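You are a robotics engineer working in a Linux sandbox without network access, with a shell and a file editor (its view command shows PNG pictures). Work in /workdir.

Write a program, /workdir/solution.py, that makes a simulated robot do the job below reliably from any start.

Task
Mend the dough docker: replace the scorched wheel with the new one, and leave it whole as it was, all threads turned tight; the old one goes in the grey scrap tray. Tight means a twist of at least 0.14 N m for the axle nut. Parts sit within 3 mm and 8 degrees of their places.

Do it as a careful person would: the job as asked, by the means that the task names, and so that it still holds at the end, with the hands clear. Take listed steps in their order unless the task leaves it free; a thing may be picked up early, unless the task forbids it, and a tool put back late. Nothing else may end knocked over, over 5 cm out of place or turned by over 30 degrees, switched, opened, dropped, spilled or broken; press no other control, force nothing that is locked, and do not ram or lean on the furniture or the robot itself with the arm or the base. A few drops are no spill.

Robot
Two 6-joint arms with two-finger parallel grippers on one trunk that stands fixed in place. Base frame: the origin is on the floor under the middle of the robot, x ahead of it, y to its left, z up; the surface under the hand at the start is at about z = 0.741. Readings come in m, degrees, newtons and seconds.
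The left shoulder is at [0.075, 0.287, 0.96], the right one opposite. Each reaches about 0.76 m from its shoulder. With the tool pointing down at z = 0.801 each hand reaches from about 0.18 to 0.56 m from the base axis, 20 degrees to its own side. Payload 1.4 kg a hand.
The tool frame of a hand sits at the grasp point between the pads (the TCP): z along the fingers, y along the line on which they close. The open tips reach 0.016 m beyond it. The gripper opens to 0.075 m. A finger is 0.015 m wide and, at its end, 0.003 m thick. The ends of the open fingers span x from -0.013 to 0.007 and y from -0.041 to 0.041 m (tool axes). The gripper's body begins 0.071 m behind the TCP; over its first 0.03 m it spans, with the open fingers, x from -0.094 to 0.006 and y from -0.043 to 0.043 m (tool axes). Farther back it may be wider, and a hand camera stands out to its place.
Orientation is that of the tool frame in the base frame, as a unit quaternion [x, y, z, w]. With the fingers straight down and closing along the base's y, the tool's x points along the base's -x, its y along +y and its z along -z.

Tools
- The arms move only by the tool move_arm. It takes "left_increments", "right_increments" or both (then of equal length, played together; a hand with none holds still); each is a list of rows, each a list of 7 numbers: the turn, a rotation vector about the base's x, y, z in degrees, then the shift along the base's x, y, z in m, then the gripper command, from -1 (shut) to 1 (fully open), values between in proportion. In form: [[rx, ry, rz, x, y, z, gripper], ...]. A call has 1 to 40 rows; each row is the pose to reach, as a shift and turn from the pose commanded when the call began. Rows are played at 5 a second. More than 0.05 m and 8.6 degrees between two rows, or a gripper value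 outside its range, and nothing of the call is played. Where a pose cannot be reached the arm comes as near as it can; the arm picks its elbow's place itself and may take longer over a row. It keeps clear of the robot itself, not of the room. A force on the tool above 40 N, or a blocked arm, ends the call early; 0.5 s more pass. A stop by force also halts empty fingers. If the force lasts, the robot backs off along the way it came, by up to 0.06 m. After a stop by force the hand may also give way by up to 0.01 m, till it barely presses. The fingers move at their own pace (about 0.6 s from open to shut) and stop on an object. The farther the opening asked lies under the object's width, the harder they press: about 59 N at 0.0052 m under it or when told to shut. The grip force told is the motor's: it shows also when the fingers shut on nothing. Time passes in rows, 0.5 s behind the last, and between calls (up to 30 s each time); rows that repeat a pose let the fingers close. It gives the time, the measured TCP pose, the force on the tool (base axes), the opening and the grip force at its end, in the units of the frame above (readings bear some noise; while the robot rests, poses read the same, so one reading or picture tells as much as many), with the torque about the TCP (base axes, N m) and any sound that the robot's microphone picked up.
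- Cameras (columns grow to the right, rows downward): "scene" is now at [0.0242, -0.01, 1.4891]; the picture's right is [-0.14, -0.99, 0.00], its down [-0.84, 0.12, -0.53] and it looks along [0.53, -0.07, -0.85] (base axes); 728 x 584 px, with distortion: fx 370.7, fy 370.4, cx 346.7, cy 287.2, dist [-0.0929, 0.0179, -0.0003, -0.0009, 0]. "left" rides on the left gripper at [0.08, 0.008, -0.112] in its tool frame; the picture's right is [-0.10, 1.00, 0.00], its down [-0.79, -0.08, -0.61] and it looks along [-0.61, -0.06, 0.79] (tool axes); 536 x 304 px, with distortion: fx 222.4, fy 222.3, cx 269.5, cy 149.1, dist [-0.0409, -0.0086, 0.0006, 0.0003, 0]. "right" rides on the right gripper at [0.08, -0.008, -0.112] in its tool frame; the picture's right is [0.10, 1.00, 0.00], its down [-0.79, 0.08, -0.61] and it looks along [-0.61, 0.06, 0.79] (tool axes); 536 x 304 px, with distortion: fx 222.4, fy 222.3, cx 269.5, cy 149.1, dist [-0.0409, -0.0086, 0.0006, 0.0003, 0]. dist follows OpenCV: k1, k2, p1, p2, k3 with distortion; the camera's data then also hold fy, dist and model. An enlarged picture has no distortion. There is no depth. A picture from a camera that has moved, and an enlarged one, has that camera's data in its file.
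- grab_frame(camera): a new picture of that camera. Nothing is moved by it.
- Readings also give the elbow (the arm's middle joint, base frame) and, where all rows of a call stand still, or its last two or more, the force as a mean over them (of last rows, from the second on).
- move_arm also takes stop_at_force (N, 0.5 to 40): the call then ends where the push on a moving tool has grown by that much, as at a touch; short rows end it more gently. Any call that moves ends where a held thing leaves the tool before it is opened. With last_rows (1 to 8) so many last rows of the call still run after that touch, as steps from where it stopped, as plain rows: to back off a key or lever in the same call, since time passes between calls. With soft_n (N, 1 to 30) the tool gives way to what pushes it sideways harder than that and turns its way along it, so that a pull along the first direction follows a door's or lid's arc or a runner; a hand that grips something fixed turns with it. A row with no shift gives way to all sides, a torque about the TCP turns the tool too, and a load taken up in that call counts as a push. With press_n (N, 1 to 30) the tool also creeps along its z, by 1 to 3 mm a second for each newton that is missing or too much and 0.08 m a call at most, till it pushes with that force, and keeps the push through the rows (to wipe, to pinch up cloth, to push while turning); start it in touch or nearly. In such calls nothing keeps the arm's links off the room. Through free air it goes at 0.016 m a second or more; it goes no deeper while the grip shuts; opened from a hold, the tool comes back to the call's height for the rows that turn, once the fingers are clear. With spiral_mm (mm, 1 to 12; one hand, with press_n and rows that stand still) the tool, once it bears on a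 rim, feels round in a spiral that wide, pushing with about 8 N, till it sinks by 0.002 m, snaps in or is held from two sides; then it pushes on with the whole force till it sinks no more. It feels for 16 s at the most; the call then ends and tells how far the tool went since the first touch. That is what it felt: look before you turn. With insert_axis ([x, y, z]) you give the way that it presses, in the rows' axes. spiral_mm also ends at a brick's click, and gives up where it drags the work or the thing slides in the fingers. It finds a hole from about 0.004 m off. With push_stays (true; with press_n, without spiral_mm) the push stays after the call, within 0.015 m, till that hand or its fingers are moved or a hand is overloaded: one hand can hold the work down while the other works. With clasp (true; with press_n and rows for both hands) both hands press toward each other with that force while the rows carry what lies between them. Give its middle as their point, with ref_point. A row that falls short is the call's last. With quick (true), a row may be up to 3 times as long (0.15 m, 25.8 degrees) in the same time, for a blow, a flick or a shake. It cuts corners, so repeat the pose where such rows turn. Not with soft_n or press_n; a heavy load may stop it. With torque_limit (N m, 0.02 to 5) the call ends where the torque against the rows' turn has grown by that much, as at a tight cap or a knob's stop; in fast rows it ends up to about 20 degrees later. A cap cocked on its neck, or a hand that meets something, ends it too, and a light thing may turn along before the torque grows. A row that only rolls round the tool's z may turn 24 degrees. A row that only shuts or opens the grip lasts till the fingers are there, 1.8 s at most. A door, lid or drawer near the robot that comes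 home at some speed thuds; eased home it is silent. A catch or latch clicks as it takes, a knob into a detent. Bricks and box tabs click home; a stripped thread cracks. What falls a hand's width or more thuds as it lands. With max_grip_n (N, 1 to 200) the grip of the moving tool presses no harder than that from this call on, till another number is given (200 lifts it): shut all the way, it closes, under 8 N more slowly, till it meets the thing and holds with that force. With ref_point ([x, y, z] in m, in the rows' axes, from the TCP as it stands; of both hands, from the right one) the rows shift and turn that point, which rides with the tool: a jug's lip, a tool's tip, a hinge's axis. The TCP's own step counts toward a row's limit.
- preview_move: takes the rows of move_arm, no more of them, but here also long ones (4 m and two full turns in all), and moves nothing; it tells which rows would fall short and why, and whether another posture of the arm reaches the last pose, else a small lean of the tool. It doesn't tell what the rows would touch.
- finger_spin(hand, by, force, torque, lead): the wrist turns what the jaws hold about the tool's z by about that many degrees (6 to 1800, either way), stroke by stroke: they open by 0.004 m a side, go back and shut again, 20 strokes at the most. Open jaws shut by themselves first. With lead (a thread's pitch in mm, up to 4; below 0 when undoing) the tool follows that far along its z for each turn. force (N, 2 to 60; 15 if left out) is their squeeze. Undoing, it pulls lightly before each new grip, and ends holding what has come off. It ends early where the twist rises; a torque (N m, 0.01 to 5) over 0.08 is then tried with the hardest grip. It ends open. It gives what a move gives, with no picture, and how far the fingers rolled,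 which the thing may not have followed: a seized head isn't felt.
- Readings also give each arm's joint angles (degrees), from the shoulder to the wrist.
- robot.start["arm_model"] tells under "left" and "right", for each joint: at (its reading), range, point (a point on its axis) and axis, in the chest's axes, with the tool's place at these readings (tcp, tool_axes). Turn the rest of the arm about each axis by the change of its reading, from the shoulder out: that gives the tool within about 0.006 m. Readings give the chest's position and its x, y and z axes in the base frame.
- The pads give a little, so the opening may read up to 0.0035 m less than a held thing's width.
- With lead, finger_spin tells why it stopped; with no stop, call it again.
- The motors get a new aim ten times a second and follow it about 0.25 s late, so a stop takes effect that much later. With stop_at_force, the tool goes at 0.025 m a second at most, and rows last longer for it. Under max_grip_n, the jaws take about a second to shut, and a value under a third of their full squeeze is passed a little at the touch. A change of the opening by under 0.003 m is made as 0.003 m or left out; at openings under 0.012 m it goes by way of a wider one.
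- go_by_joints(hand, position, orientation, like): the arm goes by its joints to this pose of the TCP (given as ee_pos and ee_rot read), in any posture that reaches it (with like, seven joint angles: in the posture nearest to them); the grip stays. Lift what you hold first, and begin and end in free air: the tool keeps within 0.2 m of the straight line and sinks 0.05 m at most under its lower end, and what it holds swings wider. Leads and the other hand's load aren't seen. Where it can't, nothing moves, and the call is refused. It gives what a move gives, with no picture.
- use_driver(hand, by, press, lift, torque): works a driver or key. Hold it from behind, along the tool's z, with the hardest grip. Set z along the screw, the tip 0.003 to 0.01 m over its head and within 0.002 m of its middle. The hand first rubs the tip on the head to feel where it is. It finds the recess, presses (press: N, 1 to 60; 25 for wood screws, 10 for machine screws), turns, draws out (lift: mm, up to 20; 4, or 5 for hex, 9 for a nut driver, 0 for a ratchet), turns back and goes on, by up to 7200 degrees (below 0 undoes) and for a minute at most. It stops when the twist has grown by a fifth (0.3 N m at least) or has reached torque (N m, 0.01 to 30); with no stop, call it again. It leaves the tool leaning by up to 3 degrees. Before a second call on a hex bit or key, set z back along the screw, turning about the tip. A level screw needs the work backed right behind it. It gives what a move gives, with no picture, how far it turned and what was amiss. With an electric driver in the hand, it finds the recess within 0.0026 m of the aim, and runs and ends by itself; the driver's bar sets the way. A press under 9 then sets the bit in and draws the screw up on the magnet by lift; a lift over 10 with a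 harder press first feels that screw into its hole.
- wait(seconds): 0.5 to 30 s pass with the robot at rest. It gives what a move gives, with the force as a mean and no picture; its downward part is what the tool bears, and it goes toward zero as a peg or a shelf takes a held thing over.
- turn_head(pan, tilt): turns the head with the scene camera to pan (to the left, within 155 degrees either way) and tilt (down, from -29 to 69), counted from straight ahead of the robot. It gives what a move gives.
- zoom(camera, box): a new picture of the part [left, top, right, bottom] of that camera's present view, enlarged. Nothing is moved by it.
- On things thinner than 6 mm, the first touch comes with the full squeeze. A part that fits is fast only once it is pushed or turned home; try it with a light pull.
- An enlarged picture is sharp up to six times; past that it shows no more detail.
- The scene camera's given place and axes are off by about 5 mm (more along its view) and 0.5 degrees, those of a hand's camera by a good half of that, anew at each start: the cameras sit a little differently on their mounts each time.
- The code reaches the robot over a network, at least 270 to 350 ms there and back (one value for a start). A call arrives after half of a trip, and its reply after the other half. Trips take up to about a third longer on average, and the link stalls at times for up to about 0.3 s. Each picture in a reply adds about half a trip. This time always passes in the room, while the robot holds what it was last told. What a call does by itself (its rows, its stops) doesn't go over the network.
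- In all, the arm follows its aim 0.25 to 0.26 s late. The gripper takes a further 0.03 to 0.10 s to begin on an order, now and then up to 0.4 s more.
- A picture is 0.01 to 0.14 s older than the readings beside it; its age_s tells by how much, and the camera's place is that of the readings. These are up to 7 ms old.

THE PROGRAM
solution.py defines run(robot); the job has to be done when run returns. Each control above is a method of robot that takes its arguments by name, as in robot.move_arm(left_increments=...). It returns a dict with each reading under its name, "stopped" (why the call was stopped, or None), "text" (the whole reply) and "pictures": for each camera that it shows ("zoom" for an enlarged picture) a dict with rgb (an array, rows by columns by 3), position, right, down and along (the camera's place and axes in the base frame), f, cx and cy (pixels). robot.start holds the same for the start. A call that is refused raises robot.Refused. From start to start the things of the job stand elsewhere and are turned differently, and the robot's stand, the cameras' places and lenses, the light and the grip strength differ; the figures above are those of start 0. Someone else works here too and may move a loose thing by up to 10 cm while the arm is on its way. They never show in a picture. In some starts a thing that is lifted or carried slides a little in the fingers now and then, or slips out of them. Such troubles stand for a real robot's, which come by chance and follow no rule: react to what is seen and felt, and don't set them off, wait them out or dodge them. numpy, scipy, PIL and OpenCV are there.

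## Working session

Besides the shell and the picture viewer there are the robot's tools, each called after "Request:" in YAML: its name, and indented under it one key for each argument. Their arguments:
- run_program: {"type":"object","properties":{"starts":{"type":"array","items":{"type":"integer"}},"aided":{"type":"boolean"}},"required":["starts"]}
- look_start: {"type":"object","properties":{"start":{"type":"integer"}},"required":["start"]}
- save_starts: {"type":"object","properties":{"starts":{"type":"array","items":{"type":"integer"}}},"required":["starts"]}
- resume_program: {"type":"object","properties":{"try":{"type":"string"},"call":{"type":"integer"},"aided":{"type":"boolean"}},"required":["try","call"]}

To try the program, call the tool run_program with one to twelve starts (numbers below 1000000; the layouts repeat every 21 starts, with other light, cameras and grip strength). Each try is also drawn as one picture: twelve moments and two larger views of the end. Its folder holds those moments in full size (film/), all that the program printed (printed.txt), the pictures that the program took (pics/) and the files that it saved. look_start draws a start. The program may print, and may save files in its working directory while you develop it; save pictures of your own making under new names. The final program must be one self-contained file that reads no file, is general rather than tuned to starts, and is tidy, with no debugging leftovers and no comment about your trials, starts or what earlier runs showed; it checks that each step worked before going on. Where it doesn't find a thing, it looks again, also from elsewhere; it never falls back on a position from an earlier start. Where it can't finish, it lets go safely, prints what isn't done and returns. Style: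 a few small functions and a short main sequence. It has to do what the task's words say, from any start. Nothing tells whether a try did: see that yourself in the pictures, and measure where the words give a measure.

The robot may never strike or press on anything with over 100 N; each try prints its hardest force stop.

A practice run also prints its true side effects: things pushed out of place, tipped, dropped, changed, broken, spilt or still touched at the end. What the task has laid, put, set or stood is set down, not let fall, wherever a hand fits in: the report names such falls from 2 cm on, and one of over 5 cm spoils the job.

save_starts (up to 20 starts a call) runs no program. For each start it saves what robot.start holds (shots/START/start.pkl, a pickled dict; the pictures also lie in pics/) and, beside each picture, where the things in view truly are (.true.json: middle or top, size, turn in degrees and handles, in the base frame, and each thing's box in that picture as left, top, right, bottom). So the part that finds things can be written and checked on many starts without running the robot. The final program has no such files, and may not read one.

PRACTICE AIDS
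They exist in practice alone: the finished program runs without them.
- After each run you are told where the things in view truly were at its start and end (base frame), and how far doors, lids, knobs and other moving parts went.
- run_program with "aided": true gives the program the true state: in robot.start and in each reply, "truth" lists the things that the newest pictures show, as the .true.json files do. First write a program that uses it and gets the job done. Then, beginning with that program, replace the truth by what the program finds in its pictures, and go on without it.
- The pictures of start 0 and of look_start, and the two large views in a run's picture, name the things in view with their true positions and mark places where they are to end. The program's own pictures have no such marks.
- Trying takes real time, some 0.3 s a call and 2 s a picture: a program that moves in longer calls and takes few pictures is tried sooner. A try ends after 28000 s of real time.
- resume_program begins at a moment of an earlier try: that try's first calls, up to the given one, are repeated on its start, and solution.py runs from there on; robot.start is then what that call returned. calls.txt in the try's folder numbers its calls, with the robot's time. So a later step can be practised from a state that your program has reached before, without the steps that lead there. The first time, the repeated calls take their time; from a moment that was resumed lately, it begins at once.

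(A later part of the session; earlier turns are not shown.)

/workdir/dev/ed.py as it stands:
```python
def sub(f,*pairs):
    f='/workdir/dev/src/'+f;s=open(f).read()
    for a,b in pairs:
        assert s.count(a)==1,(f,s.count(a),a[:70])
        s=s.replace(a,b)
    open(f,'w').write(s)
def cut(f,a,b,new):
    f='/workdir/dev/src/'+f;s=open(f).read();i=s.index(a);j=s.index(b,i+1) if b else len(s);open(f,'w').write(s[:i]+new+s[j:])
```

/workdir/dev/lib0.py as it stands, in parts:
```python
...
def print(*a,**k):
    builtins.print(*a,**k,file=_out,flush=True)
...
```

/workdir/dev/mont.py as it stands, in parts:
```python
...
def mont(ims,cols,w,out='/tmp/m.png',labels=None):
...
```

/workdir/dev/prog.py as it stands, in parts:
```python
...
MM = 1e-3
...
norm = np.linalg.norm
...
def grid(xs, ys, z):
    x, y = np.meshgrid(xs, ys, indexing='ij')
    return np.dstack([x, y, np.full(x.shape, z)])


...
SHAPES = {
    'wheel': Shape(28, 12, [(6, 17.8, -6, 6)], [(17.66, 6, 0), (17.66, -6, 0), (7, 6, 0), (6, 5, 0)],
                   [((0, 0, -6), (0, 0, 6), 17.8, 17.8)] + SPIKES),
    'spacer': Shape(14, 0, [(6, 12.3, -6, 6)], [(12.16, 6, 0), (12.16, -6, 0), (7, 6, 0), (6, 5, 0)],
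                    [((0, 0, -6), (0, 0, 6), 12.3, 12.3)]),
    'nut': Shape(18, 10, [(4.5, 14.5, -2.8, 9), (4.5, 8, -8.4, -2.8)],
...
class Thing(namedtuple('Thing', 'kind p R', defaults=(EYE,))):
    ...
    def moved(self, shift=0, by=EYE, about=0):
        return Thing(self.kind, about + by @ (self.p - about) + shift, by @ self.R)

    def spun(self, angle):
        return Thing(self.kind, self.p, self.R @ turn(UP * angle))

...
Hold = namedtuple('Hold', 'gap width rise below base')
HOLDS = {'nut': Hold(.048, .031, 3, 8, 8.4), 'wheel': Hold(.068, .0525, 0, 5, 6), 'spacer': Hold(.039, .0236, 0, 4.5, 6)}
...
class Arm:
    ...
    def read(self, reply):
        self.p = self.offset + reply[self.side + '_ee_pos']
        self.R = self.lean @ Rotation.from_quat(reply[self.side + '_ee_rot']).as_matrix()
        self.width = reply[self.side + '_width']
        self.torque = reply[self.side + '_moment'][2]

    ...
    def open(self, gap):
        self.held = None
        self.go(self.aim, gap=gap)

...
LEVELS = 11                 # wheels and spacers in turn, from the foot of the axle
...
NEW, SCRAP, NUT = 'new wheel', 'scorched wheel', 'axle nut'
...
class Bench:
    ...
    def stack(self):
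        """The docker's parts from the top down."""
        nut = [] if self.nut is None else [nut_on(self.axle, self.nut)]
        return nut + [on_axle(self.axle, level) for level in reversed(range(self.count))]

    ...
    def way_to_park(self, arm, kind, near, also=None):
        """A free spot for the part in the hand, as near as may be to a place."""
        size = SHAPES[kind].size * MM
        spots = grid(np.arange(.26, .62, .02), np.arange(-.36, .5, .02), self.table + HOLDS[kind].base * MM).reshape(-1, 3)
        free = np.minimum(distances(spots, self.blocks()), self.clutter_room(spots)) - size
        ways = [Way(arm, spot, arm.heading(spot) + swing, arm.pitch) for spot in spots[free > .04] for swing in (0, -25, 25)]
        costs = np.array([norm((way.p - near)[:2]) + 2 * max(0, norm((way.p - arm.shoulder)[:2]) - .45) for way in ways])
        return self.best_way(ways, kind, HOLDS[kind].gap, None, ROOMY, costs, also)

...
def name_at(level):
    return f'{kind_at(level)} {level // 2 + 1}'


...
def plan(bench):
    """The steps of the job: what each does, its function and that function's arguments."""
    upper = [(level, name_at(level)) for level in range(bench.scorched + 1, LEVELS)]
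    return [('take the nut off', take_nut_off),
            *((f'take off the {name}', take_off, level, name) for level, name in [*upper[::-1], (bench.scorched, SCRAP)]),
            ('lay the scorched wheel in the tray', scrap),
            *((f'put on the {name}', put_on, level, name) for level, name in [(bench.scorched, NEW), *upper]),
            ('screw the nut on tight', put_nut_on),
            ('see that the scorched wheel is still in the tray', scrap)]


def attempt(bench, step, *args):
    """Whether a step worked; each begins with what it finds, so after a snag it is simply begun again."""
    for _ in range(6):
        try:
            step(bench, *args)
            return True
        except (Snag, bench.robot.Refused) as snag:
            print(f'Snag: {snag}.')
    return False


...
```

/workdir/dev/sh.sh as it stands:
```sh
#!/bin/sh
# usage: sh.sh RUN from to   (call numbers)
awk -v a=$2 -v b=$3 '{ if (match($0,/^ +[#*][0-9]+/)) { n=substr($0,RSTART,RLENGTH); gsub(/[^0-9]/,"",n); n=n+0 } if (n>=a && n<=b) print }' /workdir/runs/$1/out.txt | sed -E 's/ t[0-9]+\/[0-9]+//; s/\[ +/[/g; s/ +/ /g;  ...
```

```bash
cd /workdir/dev; ./sh.sh 026_start21 254 316 150 | grep -v "lower\|settle" ; ./sh.sh 026_start21 299 308 150
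```

```text
 #254 l shut_on p [494.4 36.1 843.0] lag [0.2 0.3 -1.1] h-34 F [-0.4 -0.1 0.3] Mz -0.02 w 53.2 
 #255 l rise p [494.1 36.5 940.6] lag [0.5 -0.1 8.1] h-34 F [-0.2 0.4 -0.9] Mz 0.02 w 53.2 
== 7 scrap () call 255 t498 real 1222s cpu 43s
 way way_into_tray wheel ('left', '[391.8 -288.7 752.6]', 'swing 6', 46, '[8.0 30.0]')
 #257 l travel p [373.8 -255.5 947.1] lag [-0.4 0.3 1.6] h-56 F [-3.9 7.7 -1.8] Mz 0.08 w 52.9 
 #258 l travel p [384.4 -279.2 815.5] lag [1.0 -0.0 -2.5] h-56 F [1.4 -2.9 0.3] Mz 0.01 w 52.9 
 *259 see_tray tray score 0.71 fit 0.51 p [369.2 -303.4 748.1] tilt [-0.2 -0.1] yaw 87
 #260 preview right hand would fall short: row 2, 3 (row 2: the arm would meet the other arm; short by 0.07 m and 13.0 degrees; no clear posture reach
 way way_into_tray wheel ('right', '[369.2 -303.4 746.2]', 'swing 0', 15, '[15.9 30.0]')
 #262 preview right hand would fall short: row 2, 3 (row 2: the arm would meet the other arm; short by 0.264 m and 55.0 degrees; no clear posture reac
 way way_to_take wheel ('right', '[300.0 -80.0 742.2]', 'swing 0', 15, '[25.0 30.0]')
 way way_to_park wheel ('left', '[300.0 -80.0 742.2]', 'swing 0', 30, '[25.0 30.0]')
 #263 l rise p [373.1 -255.3 937.7] lag [0.3 0.1 11.0] h-56 F [0.7 -2.5 -0.7] Mz -0.01 w 52.9 
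 #264 l travel p [296.6 -73.8 943.7] lag [-0.3 0.2 5.0] h-60 F [2.7 -3.4 1.1] Mz 0.04 w 52.9 
 #265 l travel p [296.4 -73.2 823.5] lag [-0.1 -0.4 0.5] h-60 F [0.9 -0.8 0.2] Mz 0.05 w 52.9 
 rough max 0.87 n>1.5: 0
 #277 l open p [297.3 -76.5 757.3] lag [-1.1 5.0 -7.4] h-60 F [0.1 0.4 1.7] Mz 0.03 w 68.0 
 TRUE scorched wheel 0.306 -0.078 0.747 y-120 t0
 #278 l rise p [294.1 -70.3 799.6] lag [2.1 -1.2 6.3] h-60 F [-1.0 0.5 -1.7] Mz -0.01 w 68.0 
 *279 see_loose wheel score 0.53 fit 0.74 p [300.7 -85.5 743.6] tilt [2.3 2.1] yaw -0
 looks scorched wheel True face [97.0 62.0 38.5] rel -0.45 -0.83 -1.27
 lean [4.9 3.1 0.0] p [302.9 -83.4 743.3]
 #280 preview right hand would fall short: row 2, 3 (row 2: the arm would meet the other arm; short by 0.111 m and 22.0 degrees; no clear posture reac
 way way_to_take wheel ('right', '[302.9 -83.4 743.3]', 'swing 0', 15, '[25.0 30.0]')
 #281 l rise p [296.0 -70.7 942.6] lag [0.2 -0.8 6.1] h-62 F [0.1 0.5 -1.1] Mz -0.01 w 68.0 
 #282 l step_aside p [270.9 479.8 997.3] lag [-0.9 0.2 2.7] h40 F [-1.8 -2.9 -2.4] Mz -0.03 w 68.0 
 #283 r travel p [298.4 -87.4 947.9] lag [1.7 1.5 0.8] h41 F [-2.2 -2.9 -1.8] Mz 0.02 w 68.0 
 #284 r travel p [300.3 -85.3 827.6] lag [-0.2 -0.6 -2.3] h41 F [-0.7 -0.7 -0.1] Mz 0.00 w 68.0 
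 *285 see_loose wheel score 0.51 fit 0.67 p [310.8 -74.7 747.5] tilt [-1.3 0.3] yaw 3
 looks scorched wheel True face [89.0 52.0 25.5] rel -0.49 -0.94 -1.55
 lean [0.3 1.3 0.0] p [309.0 -74.3 747.3]
 way way_to_take wheel ('right', '[309.0 -74.3 747.3]', 'swing 0', 15, '[25.0 30.0]')
 #287 r travel p [305.9 -76.0 800.6] lag [0.3 -0.8 -1.3] h42 F [0.2 -1.0 0.4] Mz 0.03 w 68.0 
 *288 see_loose wheel score 0.50 fit 0.64 p [308.9 -73.5 747.1] tilt [-0.0 0.2] yaw 3
 looks scorched wheel True face [78.0 45.0 21.0] rel -0.61 -1.07 -1.73
 lean [0.6 1.3 0.0] p [308.9 -73.2 747.1]
 #292 r shut_on p [307.1 -76.4 759.7] lag [-1.3 0.1 -0.7] h42 F [1.6 2.3 0.2] Mz -0.03 w 52.7 
 #293 r rise p [304.6 -77.6 782.9] lag [1.2 1.3 4.2] h42 F [0.9 -0.6 -0.4] Mz 0.02 w 52.7 
 way way_into_tray wheel ('right', '[369.2 -303.4 746.2]', 'swing 0', 15, '[15.9 30.0]')
 #295 r rise p [305.7 -76.7 944.2] lag [0.1 0.4 4.5] h42 F [-0.7 0.1 -0.1] Mz 0.02 w 52.7 
 #296 r travel p [364.4 -303.2 946.8] lag [1.1 -0.1 1.9] h-0 F [-1.5 0.4 -0.8] Mz -0.10 w 52.7 
 #297 r travel p [365.8 -303.6 809.2] lag [-0.3 0.3 -1.0] h-1 F [0.2 -0.5 0.7] Mz -0.03 w 52.7 
 *298 see_tray tray score 0.84 fit 0.49 p [379.2 -297.8 739.9] tilt [0.2 -1.2] yaw 88
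 SIDE scrap tray 0.380 -0.299 0.756 y-96 t0
 #307 r open p [378.9 -298.4 761.3] lag [-4.3 1.0 -7.4] h-1 F [-0.9 1.5 6.2] Mz -0.07 w 59.4 
 TRUE scorched wheel 0.381 -0.300 0.751 y-162 t0
 #308 r rise p [373.1 -298.6 798.6] lag [1.5 1.2 3.3] h-1 F [-0.2 1.6 -1.9] Mz -0.04 w 59.7 
 *309 see_loose wheel score 0.48 fit 0.65 p [381.3 -301.1 750.1] tilt [1.3 1.1] yaw 21
 looks scorched wheel True face [83.0 49.0 28.0] rel -0.21 -0.64 -1.07
 lean [1.7 0.1 0.0] p [382.4 -300.2 750.2]
 #310 r rise p [374.2 -297.6 945.1] lag [0.4 0.2 3.6] h-1 F [-1.8 -0.6 -1.4] Mz 0.01 w 59.7 
 #311 r step_aside p [270.4 -479.8 998.7] lag [-0.4 -0.2 1.3] h-40 F [-1.0 2.0 -1.1] Mz 0.01 w 59.7 
 TRUE spacer 0.323 0.038 0.747 y-106 t0
 *314 find_tray tray score 0.96 fit 0.42 p [382.3 -288.8 735.0] tilt [-0.1 -0.2] yaw 84
 *315 find_part wheel score 0.57 fit 0.64 p [385.8 -293.2 742.2] tilt [0.0 -0.2] yaw 18
 looks scorched wheel True face [109.0 74.0 48.5] rel 0.06 -0.30 -0.71
== 8 put_on (6, 'new wheel') call 315 t590 real 1329s cpu 71s
 way way_to_take wheel ('left', '[476.7 231.0 740.7]', 'swing 0', 30, '[25.0 30.0]')
 #299 r settle p [372.4 -299.4 779.5] lag [3.1 1.6 0.4] h-0 F [-0.4 -0.6 0.8] Mz -0.01 w 52.7 
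 #300 r lower p [378.3 -296.5 775.6] lag [0.2 0.3 0.3] h-1 F [2.0 0.1 -1.4] Mz 0.09 w 52.7 
 #301 r lower p [376.4 -297.7 774.1] lag [-0.7 0.3 -0.2] h-1 F [0.2 0.1 0.0] Mz -0.01 w 52.7 
 #302 r lower p [374.2 -297.5 770.0] lag [0.5 -0.0 -0.1] h-0 F [-2.2 0.2 1.6] Mz 0.02 w 52.7 
 #303 r lower p [375.5 -297.7 765.7] lag [0.5 -0.1 0.2] h-0 F [0.2 -0.3 0.5] Mz 0.00 w 52.7 
 #304 r lower p [376.1 -297.9 762.2] lag [-0.2 0.0 -0.3] h-0 F [-0.6 0.0 1.0] Mz -0.01 w 52.7 
 #305 r lower p [376.2 -298.1 761.6] lag [-0.9 0.4 -3.7] h-1 F [-2.1 0.0 3.6] Mz 0.00 w 52.7 
 #306 r lower p [376.3 -297.9 761.3] lag [-1.7 0.5 -7.4] h-1 F [-2.9 0.2 6.6] Mz -0.04 w 52.7 
 SIDE scrap tray 0.380 -0.299 0.756 y-96 t0
 #307 r open p [378.9 -298.4 761.3] lag [-4.3 1.0 -7.4] h-1 F [-0.9 1.5 6.2] Mz -0.07 w 59.4 
 TRUE scorched wheel 0.381 -0.300 0.751 y-162 t0
 #308 r rise p [373.1 -298.6 798.6] lag [1.5 1.2 3.3] h-1 F [-0.2 1.6 -1.9] Mz -0.04 w 59.7 
```

```bash
cd /workdir/dev; python3 -m pyflakes prog.py 2>&1 | head; awk 'length>120{print FILENAME":"FNR": "length": "$0}' src/*.py; python3 - <<'E'
import ast,re
s=open('/workdir/dev/prog.py').read();t=ast.parse(s)
names=set()
for n in ast.walk(t):
    if isinstance(n,(ast.FunctionDef,ast.ClassDef)):names.add(n.name)
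for n in t.body:
    if isinstance(n,ast.Assign):
        for x in ast.walk(n.targets[0]):
            if isinstance(x,ast.Name):names.add(x.id)
for n in sorted(names):
    if len(re.findall(r'\b'+n+r'\b',s))<2:print('unused',n)
for f in ast.walk(t):
    if isinstance(f,ast.FunctionDef):
        st={x.id for x in ast.walk(f) if isinstance(x,ast.Name) and isinstance(x.ctx,ast.Store)}|{a.arg for a in f.args.args}
        ld={x.id for x in ast.walk(f) if isinstance(x,ast.Name) and isinstance(x.ctx,ast.Load)}
        if st-ld-{'_'}:print(f.name,st-ld-{'_'})
E
```

```text
python3.13: No module named pyflakes
src/a_vision.py:263: 121:     return total.max(), [thing.spun(phases[a]).moved(shift) for thing, a in zip(things, scores[:, :, b, j, i].argmax(1))]
src/a_vision.py:279: 121:     """Snap the outline to the edges, within the doubt of x, y, z, tilt and spin; the share that fits, and the things."""
src/b_arm.py:8: 121: HOLDS = {'nut': Hold(.048, .031, 3, 8, 8.4), 'wheel': Hold(.068, .0525, 0, 5, 6), 'spacer': Hold(.039, .0236, 0, 4.5, 6)}
src/c_bench.py:15: 122: FINGER = [(x, 3, z, 4) for x, z in ((2, 12), (2, -3), (2, -20), (2, -40), (-4, 12), (-14, 1), (-23, -14), (-34, -32))] + \
src/c_bench.py:75: 125:     rings = [tray.p + np.c_[square * size, [z] * len(square)] * MM @ tray.R.T for size, z in (((70, 50), 16), ((55, 35), 4))]
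src/c_bench.py:111: 122:             blocks += [block(part.p, part.p[2] + .009, rounding=SHAPES[part.kind].size * MM) for part in self.stack()[:3]]
src/c_bench.py:182: 123:         spots = grid(np.arange(.26, .62, .02), np.arange(-.36, .5, .02), self.table + HOLDS[kind].base * MM).reshape(-1, 3)
src/c_bench.py:184: 125:         ways = [Way(arm, spot, arm.heading(spot) + swing, arm.pitch) for spot in spots[free > .04] for swing in (0, -25, 25)]
src/c_bench.py:185: 121:         costs = np.array([norm((way.p - near)[:2]) + 2 * max(0, norm((way.p - arm.shoulder)[:2]) - .45) for way in ways])
src/d_find.py:213: 122:     """Measure where the tray stands under the hand, or else look for it anew; how far it is from where it was thought."""
src/e_work.py:328: 122:             *((f'take off the {name}', take_off, level, name) for level, name in [*upper[::-1], (bench.scorched, SCRAP)]),
unused run
```

```bash
cd /workdir/dev; cat > /tmp/e.py <<'E'
import sys;sys.path.insert(0,'/workdir/dev')
from ed import *
sub('a_vision.py',
 ("    return total.max(), [thing.spun(phases[a]).moved(shift) for thing, a in zip(things, scores[:, :, b, j, i].argmax(1))]",
  "    spins = np.take(phases, scores[:, :, b, j, i].argmax(1))\n    return total.max(), [thing.spun(spin).moved(shift) for thing, spin in zip(things, spins)]"),
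 ('"""Snap the outline to the edges, within the doubt of x, y, z, tilt and spin; the share that fits, and the things."""',
  '"""Snap the outline to the edges, within a doubt of x, y, z, tilt and spin; the share that fits, the things."""'))
sub('b_arm.py',
 ("HOLDS = {'nut': Hold(.048, .031, 3, 8, 8.4), 'wheel': Hold(.068, .0525, 0, 5, 6), 'spacer': Hold(.039, .0236, 0, 4.5, 6)}",
  "HOLDS = {'nut': Hold(.048, .031, 3, 8, 8.4),\n         'wheel': Hold(.068, .0525, 0, 5, 6),\n         'spacer': Hold(.039, .0236, 0, 4.5, 6)}"))
cut('c_bench.py',"FINGER = ","BODY = ","""FINGER = [(2, 3, z, 4) for z in (12, -3, -20, -40)] + [(x, 14, -66, 12) for x in (-84, -58, -32, -6)] + \\
         [(-4, 3, 12, 4), (-14, 3, 1, 4), (-23, 3, -14, 4), (-34, 3, -32, 4),
          (-12, 8, -22, 6), (-18, 13, -45, 9), (-50, 6, -50, 8)]
""")
sub('c_bench.py',
 ("    rings = [tray.p + np.c_[square * size, [z] * len(square)] * MM @ tray.R.T for size, z in (((70, 50), 16), ((55, 35), 4))]",
  "    rings = [tray.p + np.c_[square * size, [z] * len(square)] * MM @ tray.R.T\n             for size, z in (((70, 50), 16), ((55, 35), 4))]"),
 ("rounding=SHAPES[part.kind].size * MM) for part in self.stack()[:3]]","rounding=SHAPES[part.kind].size * MM)\n                       for part in self.stack()[:3]]"),
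 ("""        size = SHAPES[kind].size * MM
        spots = grid(np.arange(.26, .62, .02), np.arange(-.36, .5, .02), self.table + HOLDS[kind].base * MM).reshape(-1, 3)
""","""        size, z = SHAPES[kind].size * MM, self.table + HOLDS[kind].base * MM
        spots = grid(np.arange(.26, .62, .02), np.arange(-.36, .5, .02), z).reshape(-1, 3)
"""),
 ("arm.pitch) for spot in spots[free > .04] for swing in (0, -25, 25)]","arm.pitch)\n                for spot in spots[free > .04] for swing in (0, -25, 25)]"),
 ("norm((way.p - arm.shoulder)[:2]) - .45) for way in ways])","norm((way.p - arm.shoulder)[:2]) - .45)\n                          for way in ways])"))
sub('d_find.py',('"""Measure where the tray stands under the hand, or else look for it anew; how far it is from where it was thought."""',
 '"""Measure where the tray stands under the hand, or else look for it anew; its shift from the place expected."""'))
cut('e_work.py',"    upper = [(level","def attempt","""    upper = [(level, name_at(level)) for level in range(bench.scorched + 1, LEVELS)]
    off, on = [*upper[::-1], (bench.scorched, SCRAP)], [(bench.scorched, NEW), *upper]
    return [('take the nut off', take_nut_off),
            *((f'take off the {name}', take_off, level, name) for level, name in off),
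            ('lay the scorched wheel in the tray', scrap),
            *((f'put on the {name}', put_on, level, name) for level, name in on),
            ('screw the nut on tight', put_nut_on),
            ('see that the scorched wheel is still in the tray', scrap)]


""")
E
python3 /tmp/e.py && ./build.sh && python3 -c "import prog" && awk 'length>120' prog.py; cp prog.py ../solution.py; wc ../solution.py
```

```text
 1334  8123 61256 ../solution.py
```

Request:
run_program:
  starts: [20,47,49,50,52,56,59,61,44,54,55,46]

```text
start 20: the program ran to its end; ended at 1384 s after 731 calls; force stops 0; side effects: none; picture: runs/027_start20/film.png
truly, at the start (base frame, m): spiked wheel middle [0.501, 0.124, 0.765], turned -87.0 degrees; spacer middle [0.501, 0.124, 0.777], turned -87.0 degrees; spiked wheel middle [0.501, 0.124, 0.789], turned -87.0 degrees; spacer middle [0.501, 0.124, 0.801], turned -87.0 degrees; spiked wheel middle [0.501, 0.124, 0.813], turned -87.0 degrees; spacer middle [0.501, 0.124, 0.825], turned -87.0 degrees; new wheel middle [0.578, 0.206, 0.745], turned -145.0 degrees; spacer middle [0.501, 0.124, 0.848], turned -87.0 degrees; spiked wheel middle [0.501, 0.124, 0.86], turned -87.0 degrees; spacer middle [0.501, 0.124, 0.872], turned -87.0 degrees; spiked wheel middle [0.501, 0.124, 0.884], turned -87.0 degrees; axle nut middle [0.501, 0.124, 0.902], turned -87.0 degrees; scorched wheel middle [0.501, 0.124, 0.837], turned -87.0 degrees; grey scrap tray top [0.659, -0.122, 0.743], turned -105.0 degrees; scrap tray middle [0.659, -0.122, 0.754], turned -105.0 degrees; docker frame middle [0.506, 0.033, 0.829], turned -87.0 degrees
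truly, at the end (base frame, m): spiked wheel middle [0.501, 0.124, 0.765], turned -86.0 degrees; spiked wheel middle [0.501, 0.123, 0.789], turned -86.0 degrees; spiked wheel middle [0.501, 0.124, 0.813], turned -75.0 degrees; new wheel middle [0.501, 0.124, 0.837], turned -152.0 degrees; spiked wheel middle [0.501, 0.124, 0.86], turned -38.0 degrees; spiked wheel middle [0.501, 0.124, 0.884], turned -96.0 degrees; axle nut middle [0.501, 0.124, 0.902], turned 57.0 degrees; scorched wheel middle [0.669, -0.127, 0.749], turned -127.0 degrees; grey scrap tray top [0.659, -0.122, 0.743], turned -105.0 degrees
Snag: the scorched wheel was not found.
Snag: the scorched wheel was not found.
The docker is mended.

start 47: the program ran to its end; ended at 1211 s after 688 calls; force stops 0; side effects: none; picture: runs/027_start47/film.png
truly, at the start (base frame, m): spiked wheel middle [0.535, 0.144, 0.765], turned -97.0 degrees; spacer middle [0.535, 0.144, 0.777], turned -97.0 degrees; spiked wheel middle [0.535, 0.144, 0.789], turned -97.0 degrees; spacer middle [0.535, 0.144, 0.801], turned -97.0 degrees; spiked wheel middle [0.535, 0.144, 0.813], turned -97.0 degrees; spacer middle [0.535, 0.144, 0.825], turned -97.0 degrees; new wheel middle [0.621, 0.134, 0.745], turned -121.0 degrees; spacer middle [0.535, 0.144, 0.849], turned -97.0 degrees; spiked wheel middle [0.535, 0.144, 0.86], turned -97.0 degrees; spacer middle [0.535, 0.144, 0.872], turned -97.0 degrees; spiked wheel middle [0.535, 0.144, 0.884], turned -97.0 degrees; axle nut middle [0.535, 0.144, 0.902], turned -97.0 degrees; scorched wheel middle [0.535, 0.144, 0.837], turned -97.0 degrees; grey scrap tray top [0.453, -0.179, 0.743], turned -122.0 degrees; scrap tray middle [0.453,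 -0.179, 0.754], turned -122.0 degrees; docker frame middle [0.524, 0.054, 0.829], turned -97.0 degrees
truly, at the end (base frame, m): spiked wheel middle [0.535, 0.144, 0.765], turned -101.0 degrees; spiked wheel middle [0.535, 0.144, 0.789], turned -101.0 degrees; spiked wheel middle [0.535, 0.144, 0.813], turned -101.0 degrees; new wheel middle [0.535, 0.143, 0.837], turned -101.0 degrees; spiked wheel middle [0.535, 0.143, 0.86], turned -100.0 degrees; spiked wheel middle [0.535, 0.143, 0.884], turned -94.0 degrees; axle nut middle [0.535, 0.143, 0.902], turned 60.0 degrees; scorched wheel middle [0.44, -0.173, 0.749], turned -113.0 degrees; grey scrap tray top [0.453, -0.181, 0.743], turned -122.0 degrees; scrap tray middle [0.453, -0.181, 0.754], turned -122.0 degrees
The docker is mended.

start 49: the program ran to its end; ended at 1231 s after 681 calls; force stops 0; side effects: none; picture: runs/027_start49/film.png
truly, at the start (base frame, m): spiked wheel middle [0.456, 0.136, 0.764], turned -79.0 degrees; spacer middle [0.456, 0.136, 0.776], turned -79.0 degrees; spiked wheel middle [0.456, 0.136, 0.788], turned -79.0 degrees; spacer middle [0.456, 0.136, 0.8], turned -79.0 degrees; spiked wheel middle [0.456, 0.136, 0.812], turned -79.0 degrees; spacer middle [0.456, 0.136, 0.824], turned -79.0 degrees; new wheel middle [0.557, 0.09, 0.745], turned 123.0 degrees; spacer middle [0.456, 0.136, 0.848], turned -79.0 degrees; spiked wheel middle [0.456, 0.136, 0.86], turned -79.0 degrees; spacer middle [0.456, 0.136, 0.872], turned -79.0 degrees; spiked wheel middle [0.456, 0.136, 0.884], turned -79.0 degrees; axle nut middle [0.456, 0.136, 0.901], turned -79.0 degrees; scorched wheel middle [0.456, 0.136, 0.836], turned -79.0 degrees; grey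 scrap tray top [0.627, -0.084, 0.743], turned -106.0 degrees; docker frame middle [0.473, 0.047, 0.828], turned -79.0 degrees; scrap tray middle [0.627, -0.084, 0.754], turned -106.0 degrees
truly, at the end (base frame, m): spiked wheel middle [0.456, 0.136, 0.764], turned -78.0 degrees; spiked wheel middle [0.456, 0.136, 0.788], turned -78.0 degrees; spiked wheel middle [0.456, 0.136, 0.812], turned -78.0 degrees; new wheel middle [0.456, 0.136, 0.836], turned 97.0 degrees; spiked wheel middle [0.456, 0.136, 0.86], turned -95.0 degrees; spiked wheel middle [0.456, 0.136, 0.884], turned -97.0 degrees; axle nut middle [0.456, 0.136, 0.901], turned 81.0 degrees; scorched wheel middle [0.619, -0.098, 0.749], turned -140.0 degrees; grey scrap tray top [0.627, -0.084, 0.743], turned -106.0 degrees
The docker is mended.

start 50: the program ran to its end; ended at 867 s after 387 calls; force stops 0; side effects: none; picture: runs/027_start50/film.png
truly, at the start (base frame, m): spiked wheel middle [0.442, 0.272, 0.773], turned -82.0 degrees; spacer middle [0.442, 0.272, 0.785], turned -82.0 degrees; spiked wheel middle [0.442, 0.272, 0.797], turned -82.0 degrees; spacer middle [0.442, 0.272, 0.809], turned -82.0 degrees; spiked wheel middle [0.442, 0.272, 0.821], turned -82.0 degrees; spacer middle [0.442, 0.272, 0.833], turned -82.0 degrees; new wheel middle [0.342, 0.093, 0.753], turned -69.0 degrees; spacer middle [0.442, 0.272, 0.856], turned -82.0 degrees; spiked wheel middle [0.442, 0.272, 0.868], turned -82.0 degrees; spacer middle [0.442, 0.272, 0.88], turned -82.0 degrees; spiked wheel middle [0.442, 0.272, 0.892], turned -82.0 degrees; axle nut middle [0.442, 0.272, 0.91], turned -82.0 degrees; scorched wheel middle [0.442, 0.272, 0.845], turned -82.0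 degrees; grey scrap tray top [0.561, -0.059, 0.751], turned -92.0 degrees; docker frame middle [0.455, 0.182, 0.837], turned -82.0 degrees; scrap tray middle [0.561, -0.059, 0.762], turned -92.0 degrees
truly, at the end (base frame, m): spiked wheel middle [0.442, 0.272, 0.773], turned -81.0 degrees; spiked wheel middle [0.442, 0.272, 0.797], turned -81.0 degrees; spiked wheel middle [0.441, 0.272, 0.821], turned -81.0 degrees; spacer middle [0.441, 0.272, 0.833], turned -81.0 degrees; new wheel middle [0.342, 0.093, 0.753], turned -69.0 degrees; spacer middle [0.347, 0.337, 0.753], turned -45.0 degrees; spiked wheel middle [0.324, 0.442, 0.753], turned -27.0 degrees; spacer middle [0.346, 0.219, 0.753], turned -117.0 degrees; spiked wheel middle [0.424, 0.483, 0.753], turned -52.0 degrees; axle nut middle [0.405, 0.381, 0.756], turned -114.0 degrees; scorched wheel middle [0.566, -0.051, 0.757], turned -110.0 degrees; grey scrap tray top [0.562, -0.059, 0.751], turned -92.0 degrees; docker frame middle [0.455, 0.183, 0.837], turned -81.0 degrees
Snag: the axle was not seen.
Snag: the scorched wheel did not come to rest where it should.
Snag: the scorched wheel did not come to rest where it should.
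Snag: the scorched wheel was not found.
Snag: the scorched wheel was not found.
Snag: the scorched wheel was not found.
Snag: the scorched wheel was not found.
Not done: lay the scorched wheel in the tray; put on the new wheel; put on the spacer 4; put on the wheel 5; put on the spacer 5; put on the wheel 6; screw the nut on tight; see that the scorched wheel is still in the tray.

start 52: the program ran to its end; ended at 1334 s after 683 calls; force stops 0; side effects: none; picture: runs/027_start52/film.png
truly, at the start (base frame, m): spiked wheel middle [0.468, 0.119, 0.763], turned -86.0 degrees; spacer middle [0.468, 0.119, 0.775], turned -86.0 degrees; spiked wheel middle [0.468, 0.119, 0.787], turned -86.0 degrees; spacer middle [0.468, 0.119, 0.799], turned -86.0 degrees; spiked wheel middle [0.468, 0.119, 0.811], turned -86.0 degrees; spacer middle [0.468, 0.119, 0.823], turned -86.0 degrees; new wheel middle [0.586, 0.137, 0.743], turned 51.0 degrees; spacer middle [0.468, 0.119, 0.847], turned -86.0 degrees; spiked wheel middle [0.468, 0.119, 0.859], turned -86.0 degrees; spacer middle [0.468, 0.119, 0.871], turned -86.0 degrees; spiked wheel middle [0.468, 0.119, 0.883], turned -86.0 degrees; axle nut middle [0.468, 0.119, 0.901], turned -115.0 degrees; scorched wheel middle [0.468, 0.119, 0.835], turned -86.0 degrees; grey scrap tray top [0.62, -0.191, 0.741], turned -72.0 degrees; scrap tray middle [0.62, -0.191, 0.752], turned -72.0 degrees; docker frame middle [0.475, 0.029, 0.827], turned -86.0 degrees
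truly, at the end (base frame, m): spiked wheel middle [0.467, 0.119, 0.763], turned -86.0 degrees; spiked wheel middle [0.467, 0.119, 0.787], turned -86.0 degrees; spiked wheel middle [0.467, 0.119, 0.811], turned -86.0 degrees; new wheel middle [0.467, 0.119, 0.835], turned 53.0 degrees; spacer middle [0.467, 0.119, 0.847], turned -84.0 degrees; spiked wheel middle [0.467, 0.119, 0.859], turned -86.0 degrees; spacer middle [0.467, 0.119, 0.871], turned -98.0 degrees; spiked wheel middle [0.467, 0.119, 0.883], turned -87.0 degrees; axle nut middle [0.468, 0.119, 0.9], turned 50.0 degrees; scorched wheel middle [0.601, -0.2, 0.747], turned -136.0 degrees; grey scrap tray top [0.619, -0.192, 0.741], turned -72.0 degrees
Snag: the scorched wheel was not found.
The docker is mended.

start 56: the program ran to its end; ended at 1194 s after 642 calls; force stops 0; side effects: none; picture: runs/027_start56/film.png
truly, at the start (base frame, m): spiked wheel middle [0.526, 0.089, 0.759], turned -99.0 degrees; spiked wheel middle [0.526, 0.089, 0.782], turned -99.0 degrees; spiked wheel middle [0.526, 0.089, 0.806], turned -99.0 degrees; new wheel middle [0.446, 0.072, 0.739], turned -144.0 degrees; spiked wheel middle [0.526, 0.089, 0.854], turned -99.0 degrees; spiked wheel middle [0.526, 0.089, 0.878], turned -99.0 degrees; axle nut middle [0.526, 0.089, 0.897], turned -157.0 degrees; scorched wheel middle [0.526, 0.089, 0.83], turned -99.0 degrees; grey scrap tray top [0.36, -0.224, 0.737], turned -87.0 degrees; scrap tray middle [0.36, -0.224, 0.748], turned -87.0 degrees; docker frame middle [0.511, 0.0, 0.823], turned -99.0 degrees
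truly, at the end (base frame, m): spiked wheel middle [0.525, 0.089, 0.759], turned -99.0 degrees; spiked wheel middle [0.525, 0.089, 0.782], turned -99.0 degrees; spiked wheel middle [0.525, 0.089, 0.806], turned -99.0 degrees; new wheel middle [0.525, 0.09, 0.83], turned -153.0 degrees; spiked wheel middle [0.525, 0.09, 0.854], turned -99.0 degrees; spiked wheel middle [0.525, 0.089, 0.878], turned -88.0 degrees; axle nut middle [0.525, 0.089, 0.895], turned 12.0 degrees; scorched wheel middle [0.358, -0.227, 0.743], turned -169.0 degrees; grey scrap tray top [0.358, -0.225, 0.737], turned -86.0 degrees; scrap tray middle [0.358, -0.225, 0.748], turned -86.0 degrees
The docker is mended.

start 59: the program ran to its end; ended at 1234 s after 688 calls; force stops 0; side effects: none; picture: runs/027_start59/film.png
truly, at the start (base frame, m): spiked wheel middle [0.539, 0.232, 0.769], turned -78.0 degrees; spacer middle [0.539, 0.232, 0.781], turned -78.0 degrees; spiked wheel middle [0.539, 0.232, 0.793], turned -78.0 degrees; spacer middle [0.539, 0.232, 0.805], turned -78.0 degrees; spiked wheel middle [0.539, 0.232, 0.817], turned -78.0 degrees; spacer middle [0.539, 0.232, 0.829], turned -78.0 degrees; new wheel middle [0.438, 0.44, 0.749], turned 44.0 degrees; spacer middle [0.539, 0.232, 0.853], turned -78.0 degrees; spiked wheel middle [0.539, 0.232, 0.865], turned -78.0 degrees; spacer middle [0.539, 0.232, 0.877], turned -78.0 degrees; spiked wheel middle [0.539, 0.232, 0.889], turned -78.0 degrees; axle nut middle [0.539, 0.232, 0.907], turned 107.0 degrees; scorched wheel middle [0.539, 0.232, 0.841], turned -78.0 degrees; grey scrap tray top [0.708, 0.074, 0.747], turned -81.0 degrees; docker frame middle [0.558, 0.143, 0.833], turned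 -78.0 degrees
truly, at the end (base frame, m): spiked wheel middle [0.539, 0.231, 0.769], turned -78.0 degrees; spiked wheel middle [0.539, 0.231, 0.793], turned -78.0 degrees; spiked wheel middle [0.539, 0.231, 0.817], turned -78.0 degrees; new wheel middle [0.539, 0.231, 0.841], turned 3.0 degrees; spiked wheel middle [0.539, 0.231, 0.865], turned -78.0 degrees; spiked wheel middle [0.539, 0.231, 0.889], turned -78.0 degrees; axle nut middle [0.539, 0.231, 0.906], turned -85.0 degrees; scorched wheel middle [0.703, 0.08, 0.753], turned -113.0 degrees; grey scrap tray top [0.704, 0.072, 0.747], turned -80.0 degrees
Snag: the left arm was stopped on its way.
Snag: the fingers missed the wheel.
The docker is mended.

start 61: the program ran to its end; ended at 914 s after 513 calls; force stops 0; side effects: none; picture: runs/027_start61/film.png
truly, at the start (base frame, m): spiked wheel middle [0.442, 0.251, 0.768], turned -82.0 degrees; spacer middle [0.442, 0.251, 0.78], turned -82.0 degrees; spiked wheel middle [0.442, 0.251, 0.792], turned -82.0 degrees; spacer middle [0.442, 0.251, 0.804], turned -82.0 degrees; spiked wheel middle [0.442, 0.251, 0.816], turned -82.0 degrees; spacer middle [0.442, 0.251, 0.828], turned -82.0 degrees; new wheel middle [0.263, 0.268, 0.748], turned 133.0 degrees; spacer middle [0.442, 0.251, 0.851], turned -82.0 degrees; spiked wheel middle [0.442, 0.251, 0.863], turned -82.0 degrees; spiked wheel middle [0.442, 0.251, 0.887], turned -82.0 degrees; axle nut middle [0.442, 0.251, 0.905], turned 20.0 degrees; scorched wheel middle [0.442, 0.251, 0.839], turned -82.0 degrees; grey scrap tray top [0.561, -0.075, 0.746], turned -79.0 degrees; scrap tray middle [0.561, -0.075, 0.757], turned -79.0 degrees; docker frame middle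 [0.454, 0.161, 0.832], turned -82.0 degrees
truly, at the end (base frame, m): spiked wheel middle [0.442, 0.251, 0.768], turned -82.0 degrees; spiked wheel middle [0.442, 0.251, 0.792], turned -82.0 degrees; spiked wheel middle [0.442, 0.251, 0.816], turned -82.0 degrees; spacer middle [0.442, 0.251, 0.828], turned -82.0 degrees; new wheel middle [0.442, 0.25, 0.839], turned -170.0 degrees; spacer middle [0.441, 0.251, 0.851], turned -86.0 degrees; spiked wheel middle [0.442, 0.251, 0.863], turned -81.0 degrees; spacer middle [0.441, 0.251, 0.875], turned -82.0 degrees; spiked wheel middle [0.341, 0.188, 0.748], turned -99.0 degrees; axle nut middle [0.444, 0.355, 0.751], turned -164.0 degrees; scorched wheel middle [0.565, -0.072, 0.752], turned -149.0 degrees; grey scrap tray top [0.564, -0.075, 0.746], turned -80.0 degrees; docker frame middle [0.454, 0.161, 0.832], turned -82.0 degrees
Snag: the axle was not seen.
Snag: the axle was not seen.
Snag: the axle was not seen.
Snag: the axle was not seen.
Snag: the axle was not seen.
Snag: the axle was not seen.
Not done: put on the spacer 5; put on the wheel 6; screw the nut on tight; see that the scorched wheel is still in the tray.

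start 44: the program ran to its end; ended at 1373 s after 748 calls; force stops 1, the hardest at 40 N; side effects: none; picture: runs/027_start44/film.png
truly, at the start (base frame, m): spiked wheel middle [0.505, 0.076, 0.771], turned -100.0 degrees; spacer middle [0.505, 0.076, 0.783], turned -100.0 degrees; spiked wheel middle [0.505, 0.076, 0.795], turned -100.0 degrees; spacer middle [0.505, 0.076, 0.807], turned -100.0 degrees; spiked wheel middle [0.505, 0.076, 0.818], turned -100.0 degrees; spacer middle [0.505, 0.076, 0.83], turned -100.0 degrees; new wheel middle [0.452, 0.359, 0.751], turned -28.0 degrees; spacer middle [0.505, 0.076, 0.854], turned -100.0 degrees; spiked wheel middle [0.505, 0.076, 0.866], turned -100.0 degrees; spacer middle [0.505, 0.076, 0.878], turned -100.0 degrees; spiked wheel middle [0.505, 0.076, 0.89], turned -100.0 degrees; axle nut middle [0.505, 0.076, 0.91], turned -144.0 degrees; scorched wheel middle [0.505, 0.076, 0.842], turned -100.0 degrees; grey scrap tray top [0.477, -0.29, 0.749], turned -82.0 degrees; scrap tray middle [0.477, -0.29, 0.76], turned -82.0 degrees; docker frame middle [0.489, -0.013, 0.835], turned -100.0 degrees
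truly, at the end (base frame, m): spiked wheel middle [0.505, 0.077, 0.771], turned -104.0 degrees; spiked wheel middle [0.505, 0.077, 0.795], turned -104.0 degrees; spiked wheel middle [0.505, 0.077, 0.818], turned -104.0 degrees; new wheel middle [0.505, 0.077, 0.842], turned -74.0 degrees; spiked wheel middle [0.504, 0.077, 0.866], turned -102.0 degrees; spiked wheel middle [0.505, 0.077, 0.89], turned -95.0 degrees; axle nut middle [0.505, 0.077, 0.908], turned 24.0 degrees; scorched wheel middle [0.478, -0.297, 0.755], turned 179.0 degrees; grey scrap tray top [0.48, -0.292, 0.749], turned -82.0 degrees; scrap tray middle [0.48, -0.292, 0.76], turned -82.0 degrees
Snag: the fingers missed the spacer.
Snag: the axle was not seen.
Snag: the axle was not seen.
Snag: the axle was not seen.
Snag: the left arm was stopped on its way.
The docker is mended.

start 54: the program ran to its end; ended at 1278 s after 715 calls; force stops 0; side effects: none; picture: runs/027_start54/film.png
truly, at the start (base frame, m): spiked wheel middle [0.529, 0.075, 0.766], turned -96.0 degrees; spiked wheel middle [0.529, 0.075, 0.79], turned -96.0 degrees; spiked wheel middle [0.529, 0.075, 0.814], turned -96.0 degrees; new wheel middle [0.458, 0.195, 0.746], turned 64.0 degrees; spiked wheel middle [0.529, 0.075, 0.861], turned -96.0 degrees; spiked wheel middle [0.529, 0.075, 0.885], turned -96.0 degrees; axle nut middle [0.529, 0.075, 0.905], turned -4.0 degrees; scorched wheel middle [0.529, 0.075, 0.837], turned -96.0 degrees; grey scrap tray top [0.462, -0.234, 0.744], turned -111.0 degrees; docker frame middle [0.519, -0.015, 0.83], turned -96.0 degrees; scrap tray middle [0.462, -0.234, 0.755], turned -111.0 degrees
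truly, at the end (base frame, m): spiked wheel middle [0.529, 0.075, 0.766], turned -97.0 degrees; spacer middle [0.529, 0.075, 0.778], turned -97.0 degrees; spiked wheel middle [0.529, 0.075, 0.79], turned -97.0 degrees; spiked wheel middle [0.529, 0.075, 0.814], turned -97.0 degrees; new wheel middle [0.529, 0.075, 0.837], turned 53.0 degrees; spiked wheel middle [0.529, 0.075, 0.861], turned -98.0 degrees; spiked wheel middle [0.529, 0.075, 0.885], turned -118.0 degrees; axle nut middle [0.529, 0.075, 0.903], turned 158.0 degrees; scorched wheel middle [0.462, -0.237, 0.75], turned -146.0 degrees; grey scrap tray top [0.462, -0.234, 0.744], turned -111.0 degrees; scrap tray middle [0.462, -0.234, 0.755], turned -111.0 degrees
The docker is mended.

start 55: the program ran to its end; ended at 1144 s after 662 calls; force stops 0; side effects: none; picture: runs/027_start55/film.png
truly, at the start (base frame, m): spiked wheel middle [0.497, 0.092, 0.759], turned -90.0 degrees; spiked wheel middle [0.497, 0.092, 0.783], turned -90.0 degrees; spiked wheel middle [0.497, 0.092, 0.807], turned -90.0 degrees; new wheel middle [0.425, 0.167, 0.739], turned -103.0 degrees; spiked wheel middle [0.497, 0.092, 0.854], turned -90.0 degrees; spiked wheel middle [0.497, 0.092, 0.878], turned -90.0 degrees; axle nut middle [0.497, 0.092, 0.898], turned 101.0 degrees; scorched wheel middle [0.497, 0.092, 0.831], turned -90.0 degrees; grey scrap tray top [0.52, -0.257, 0.737], turned -54.0 degrees; docker frame middle [0.497, 0.001, 0.823], turned -90.0 degrees; scrap tray middle [0.52, -0.257, 0.748], turned -54.0 degrees
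truly, at the end (base frame, m): spiked wheel middle [0.497, 0.092, 0.759], turned -88.0 degrees; spiked wheel middle [0.497, 0.092, 0.783], turned -88.0 degrees; spiked wheel middle [0.497, 0.092, 0.807], turned -88.0 degrees; new wheel middle [0.497, 0.092, 0.831], turned -39.0 degrees; spiked wheel middle [0.496, 0.092, 0.854], turned -90.0 degrees; spiked wheel middle [0.497, 0.091, 0.878], turned -91.0 degrees; axle nut middle [0.497, 0.092, 0.896], turned 82.0 degrees; scorched wheel middle [0.52, -0.261, 0.743], turned -147.0 degrees; grey scrap tray top [0.521, -0.258, 0.737], turned -54.0 degrees; scrap tray middle [0.521, -0.258, 0.748], turned -54.0 degrees
The docker is mended.

start 46: the program ran to its end; ended at 810 s after 433 calls; force stops 0; side effects: none; picture: runs/027_start46/film.png
truly, at the start (base frame, m): spiked wheel middle [0.476, 0.077, 0.762], turned -90.0 degrees; spiked wheel middle [0.476, 0.077, 0.786], turned -90.0 degrees; spiked wheel middle [0.476, 0.077, 0.809], turned -90.0 degrees; new wheel middle [0.445, 0.319, 0.742], turned 83.0 degrees; spiked wheel middle [0.476, 0.077, 0.857], turned -90.0 degrees; spiked wheel middle [0.476, 0.077, 0.881], turned -90.0 degrees; axle nut middle [0.476, 0.077, 0.9], turned 145.0 degrees; scorched wheel middle [0.476, 0.077, 0.833], turned -90.0 degrees; grey scrap tray top [0.407, -0.231, 0.74], turned -62.0 degrees; docker frame middle [0.476, -0.014, 0.826], turned -90.0 degrees; scrap tray middle [0.407, -0.231, 0.751], turned -62.0 degrees; docker leaflet middle [0.691, 0.116, 0.869], turned -70.0 degrees
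truly, at the end (base frame, m): spiked wheel middle [0.476, 0.077, 0.762], turned -89.0 degrees; spiked wheel middle [0.476, 0.077, 0.786], turned -89.0 degrees; spiked wheel middle [0.476, 0.077, 0.809], turned -89.0 degrees; new wheel middle [0.475, 0.078, 0.833], turned 44.0 degrees; spacer middle [0.24, -0.071, 0.742], turned -116.0 degrees; spiked wheel middle [0.332, 0.178, 0.742], turned -108.0 degrees; spacer middle [0.373, 0.012, 0.742], turned -103.0 degrees; spiked wheel middle [0.429, 0.199, 0.742], turned -80.0 degrees; axle nut middle [0.373, 0.095, 0.745], turned 118.0 degrees; scorched wheel middle [0.411, -0.233, 0.746], turned -117.0 degrees; grey scrap tray top [0.408, -0.232, 0.74], turned -62.0 degrees; scrap tray middle [0.408, -0.232, 0.751], turned -62.0 degrees
Snag: the spacer 4 was not found.
Snag: the spacer 4 was not found.
Snag: the spacer 4 was not found.
Snag: the spacer 4 was not found.
Snag: the spacer 4 was not found.
Snag: the spacer 4 was not found.
Not done: put on the spacer 4; put on the wheel 5; put on the spacer 5; put on the wheel 6; screw the nut on tight; see that the scorched wheel is still in the tray.
```

```bash
cd /workdir/runs/027_start61; ls; ls pics | wc -l; ls pics | tail -8; tail -5 calls.txt | cut -c1-400; cat pics/$(ls pics | grep json | tail -1) | cut -c1-600
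```

```text
calls.txt
film
film.png
pics
printed.txt
solution.py
218
557_zoom.json
557_zoom.png
559_zoom.json
559_zoom.png
560_zoom.json
560_zoom.png
561_zoom.json
561_zoom.png
509 903.9 s zoom
510 906.3 s zoom
511 908.4 s zoom
512 911.8 s move_arm
513 914.3 s move_arm
{"position": [0.3087, 0.2708, 1.0057], "right": [0.217, 0.9712, 0.0984], "down": [0.2982, -0.1619, 0.9406], "along": [0.9296, -0.1748, -0.3247], "f": 514.7, "cx": 274.0, "cy": 355.1, "age_s": 0.049}
```

```bash
cd /workdir/dev; cat mont.py; cat > pv.py <<'E'
import sys,cv2,glob
from mont import mont
ims=[]
for a in sys.argv[2:]:
    f=glob.glob(f'/workdir/runs/{sys.argv[1]}/pics/{int(a):03d}_*.png')[0];im=cv2.imread(f);s=520/max(im.shape[:2]);im=cv2.resize(im,None,fx=s,fy=s)
    import numpy as np
    im=np.pad(im,((0,521-im.shape[0]),(0,521-im.shape[1]),(0,0)))[:520,:520].copy();cv2.putText(im,a,(5,20),0,.7,(0,255,255),2);ims.append(im)
mont(ims,min(3,len(ims)),520)
E
ls ../runs/027_start61/pics | grep png | tail -28 | tr '\n' ' '; python3 pv.py 027_start61 559 560 561
```

```text
import sys,cv2,numpy as np
def mont(ims,cols,w,out='/tmp/m.png',labels=None):
    ims=[cv2.resize(i,(w,int(i.shape[0]*w/i.shape[1])),interpolation=cv2.INTER_AREA) for i in ims]
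    if labels:
        for i,l in zip(ims,labels): cv2.putText(i,str(l),(4,14),0,0.45,(0,255,255),1,cv2.LINE_AA)
    rows=[]
    for k in range(0,len(ims),cols):
        r=ims[k:k+cols];h=max(i.shape[0] for i in r)
        r=[np.pad(i,((0,h-i.shape[0]),(0,0),(0,0))) for i in r]+[np.zeros((h,w,3),np.uint8)]*(cols-len(r))
        rows.append(np.hstack(r))
    cv2.imwrite(out,np.vstack(rows))
if __name__=='__main__':
    f=sys.argv[3:]
    mont([cv2.imread(x) for x in f],int(sys.argv[1]),int(sys.argv[2]),labels=[x.split('/')[-1][:-4] for x in f])
495_zoom.png 500_zoom.png 511_zoom.png 512_zoom.png 513_zoom.png 514_zoom.png 517_zoom.png 518_zoom.png 519_zoom.png 520_zoom.png 538_zoom.png 539_zoom.png 540_zoom.png 543_zoom.png 544_zoom.png 545_zoom.png 547_zoom.png 548_zoom.png 549_zoom.png 551_zoom.png 552_zoom.png 553_zoom.png 555_zoom.png 556_zoom.png 557_zoom.png 559_zoom.png 560_zoom.png 561_zoom.png 
```

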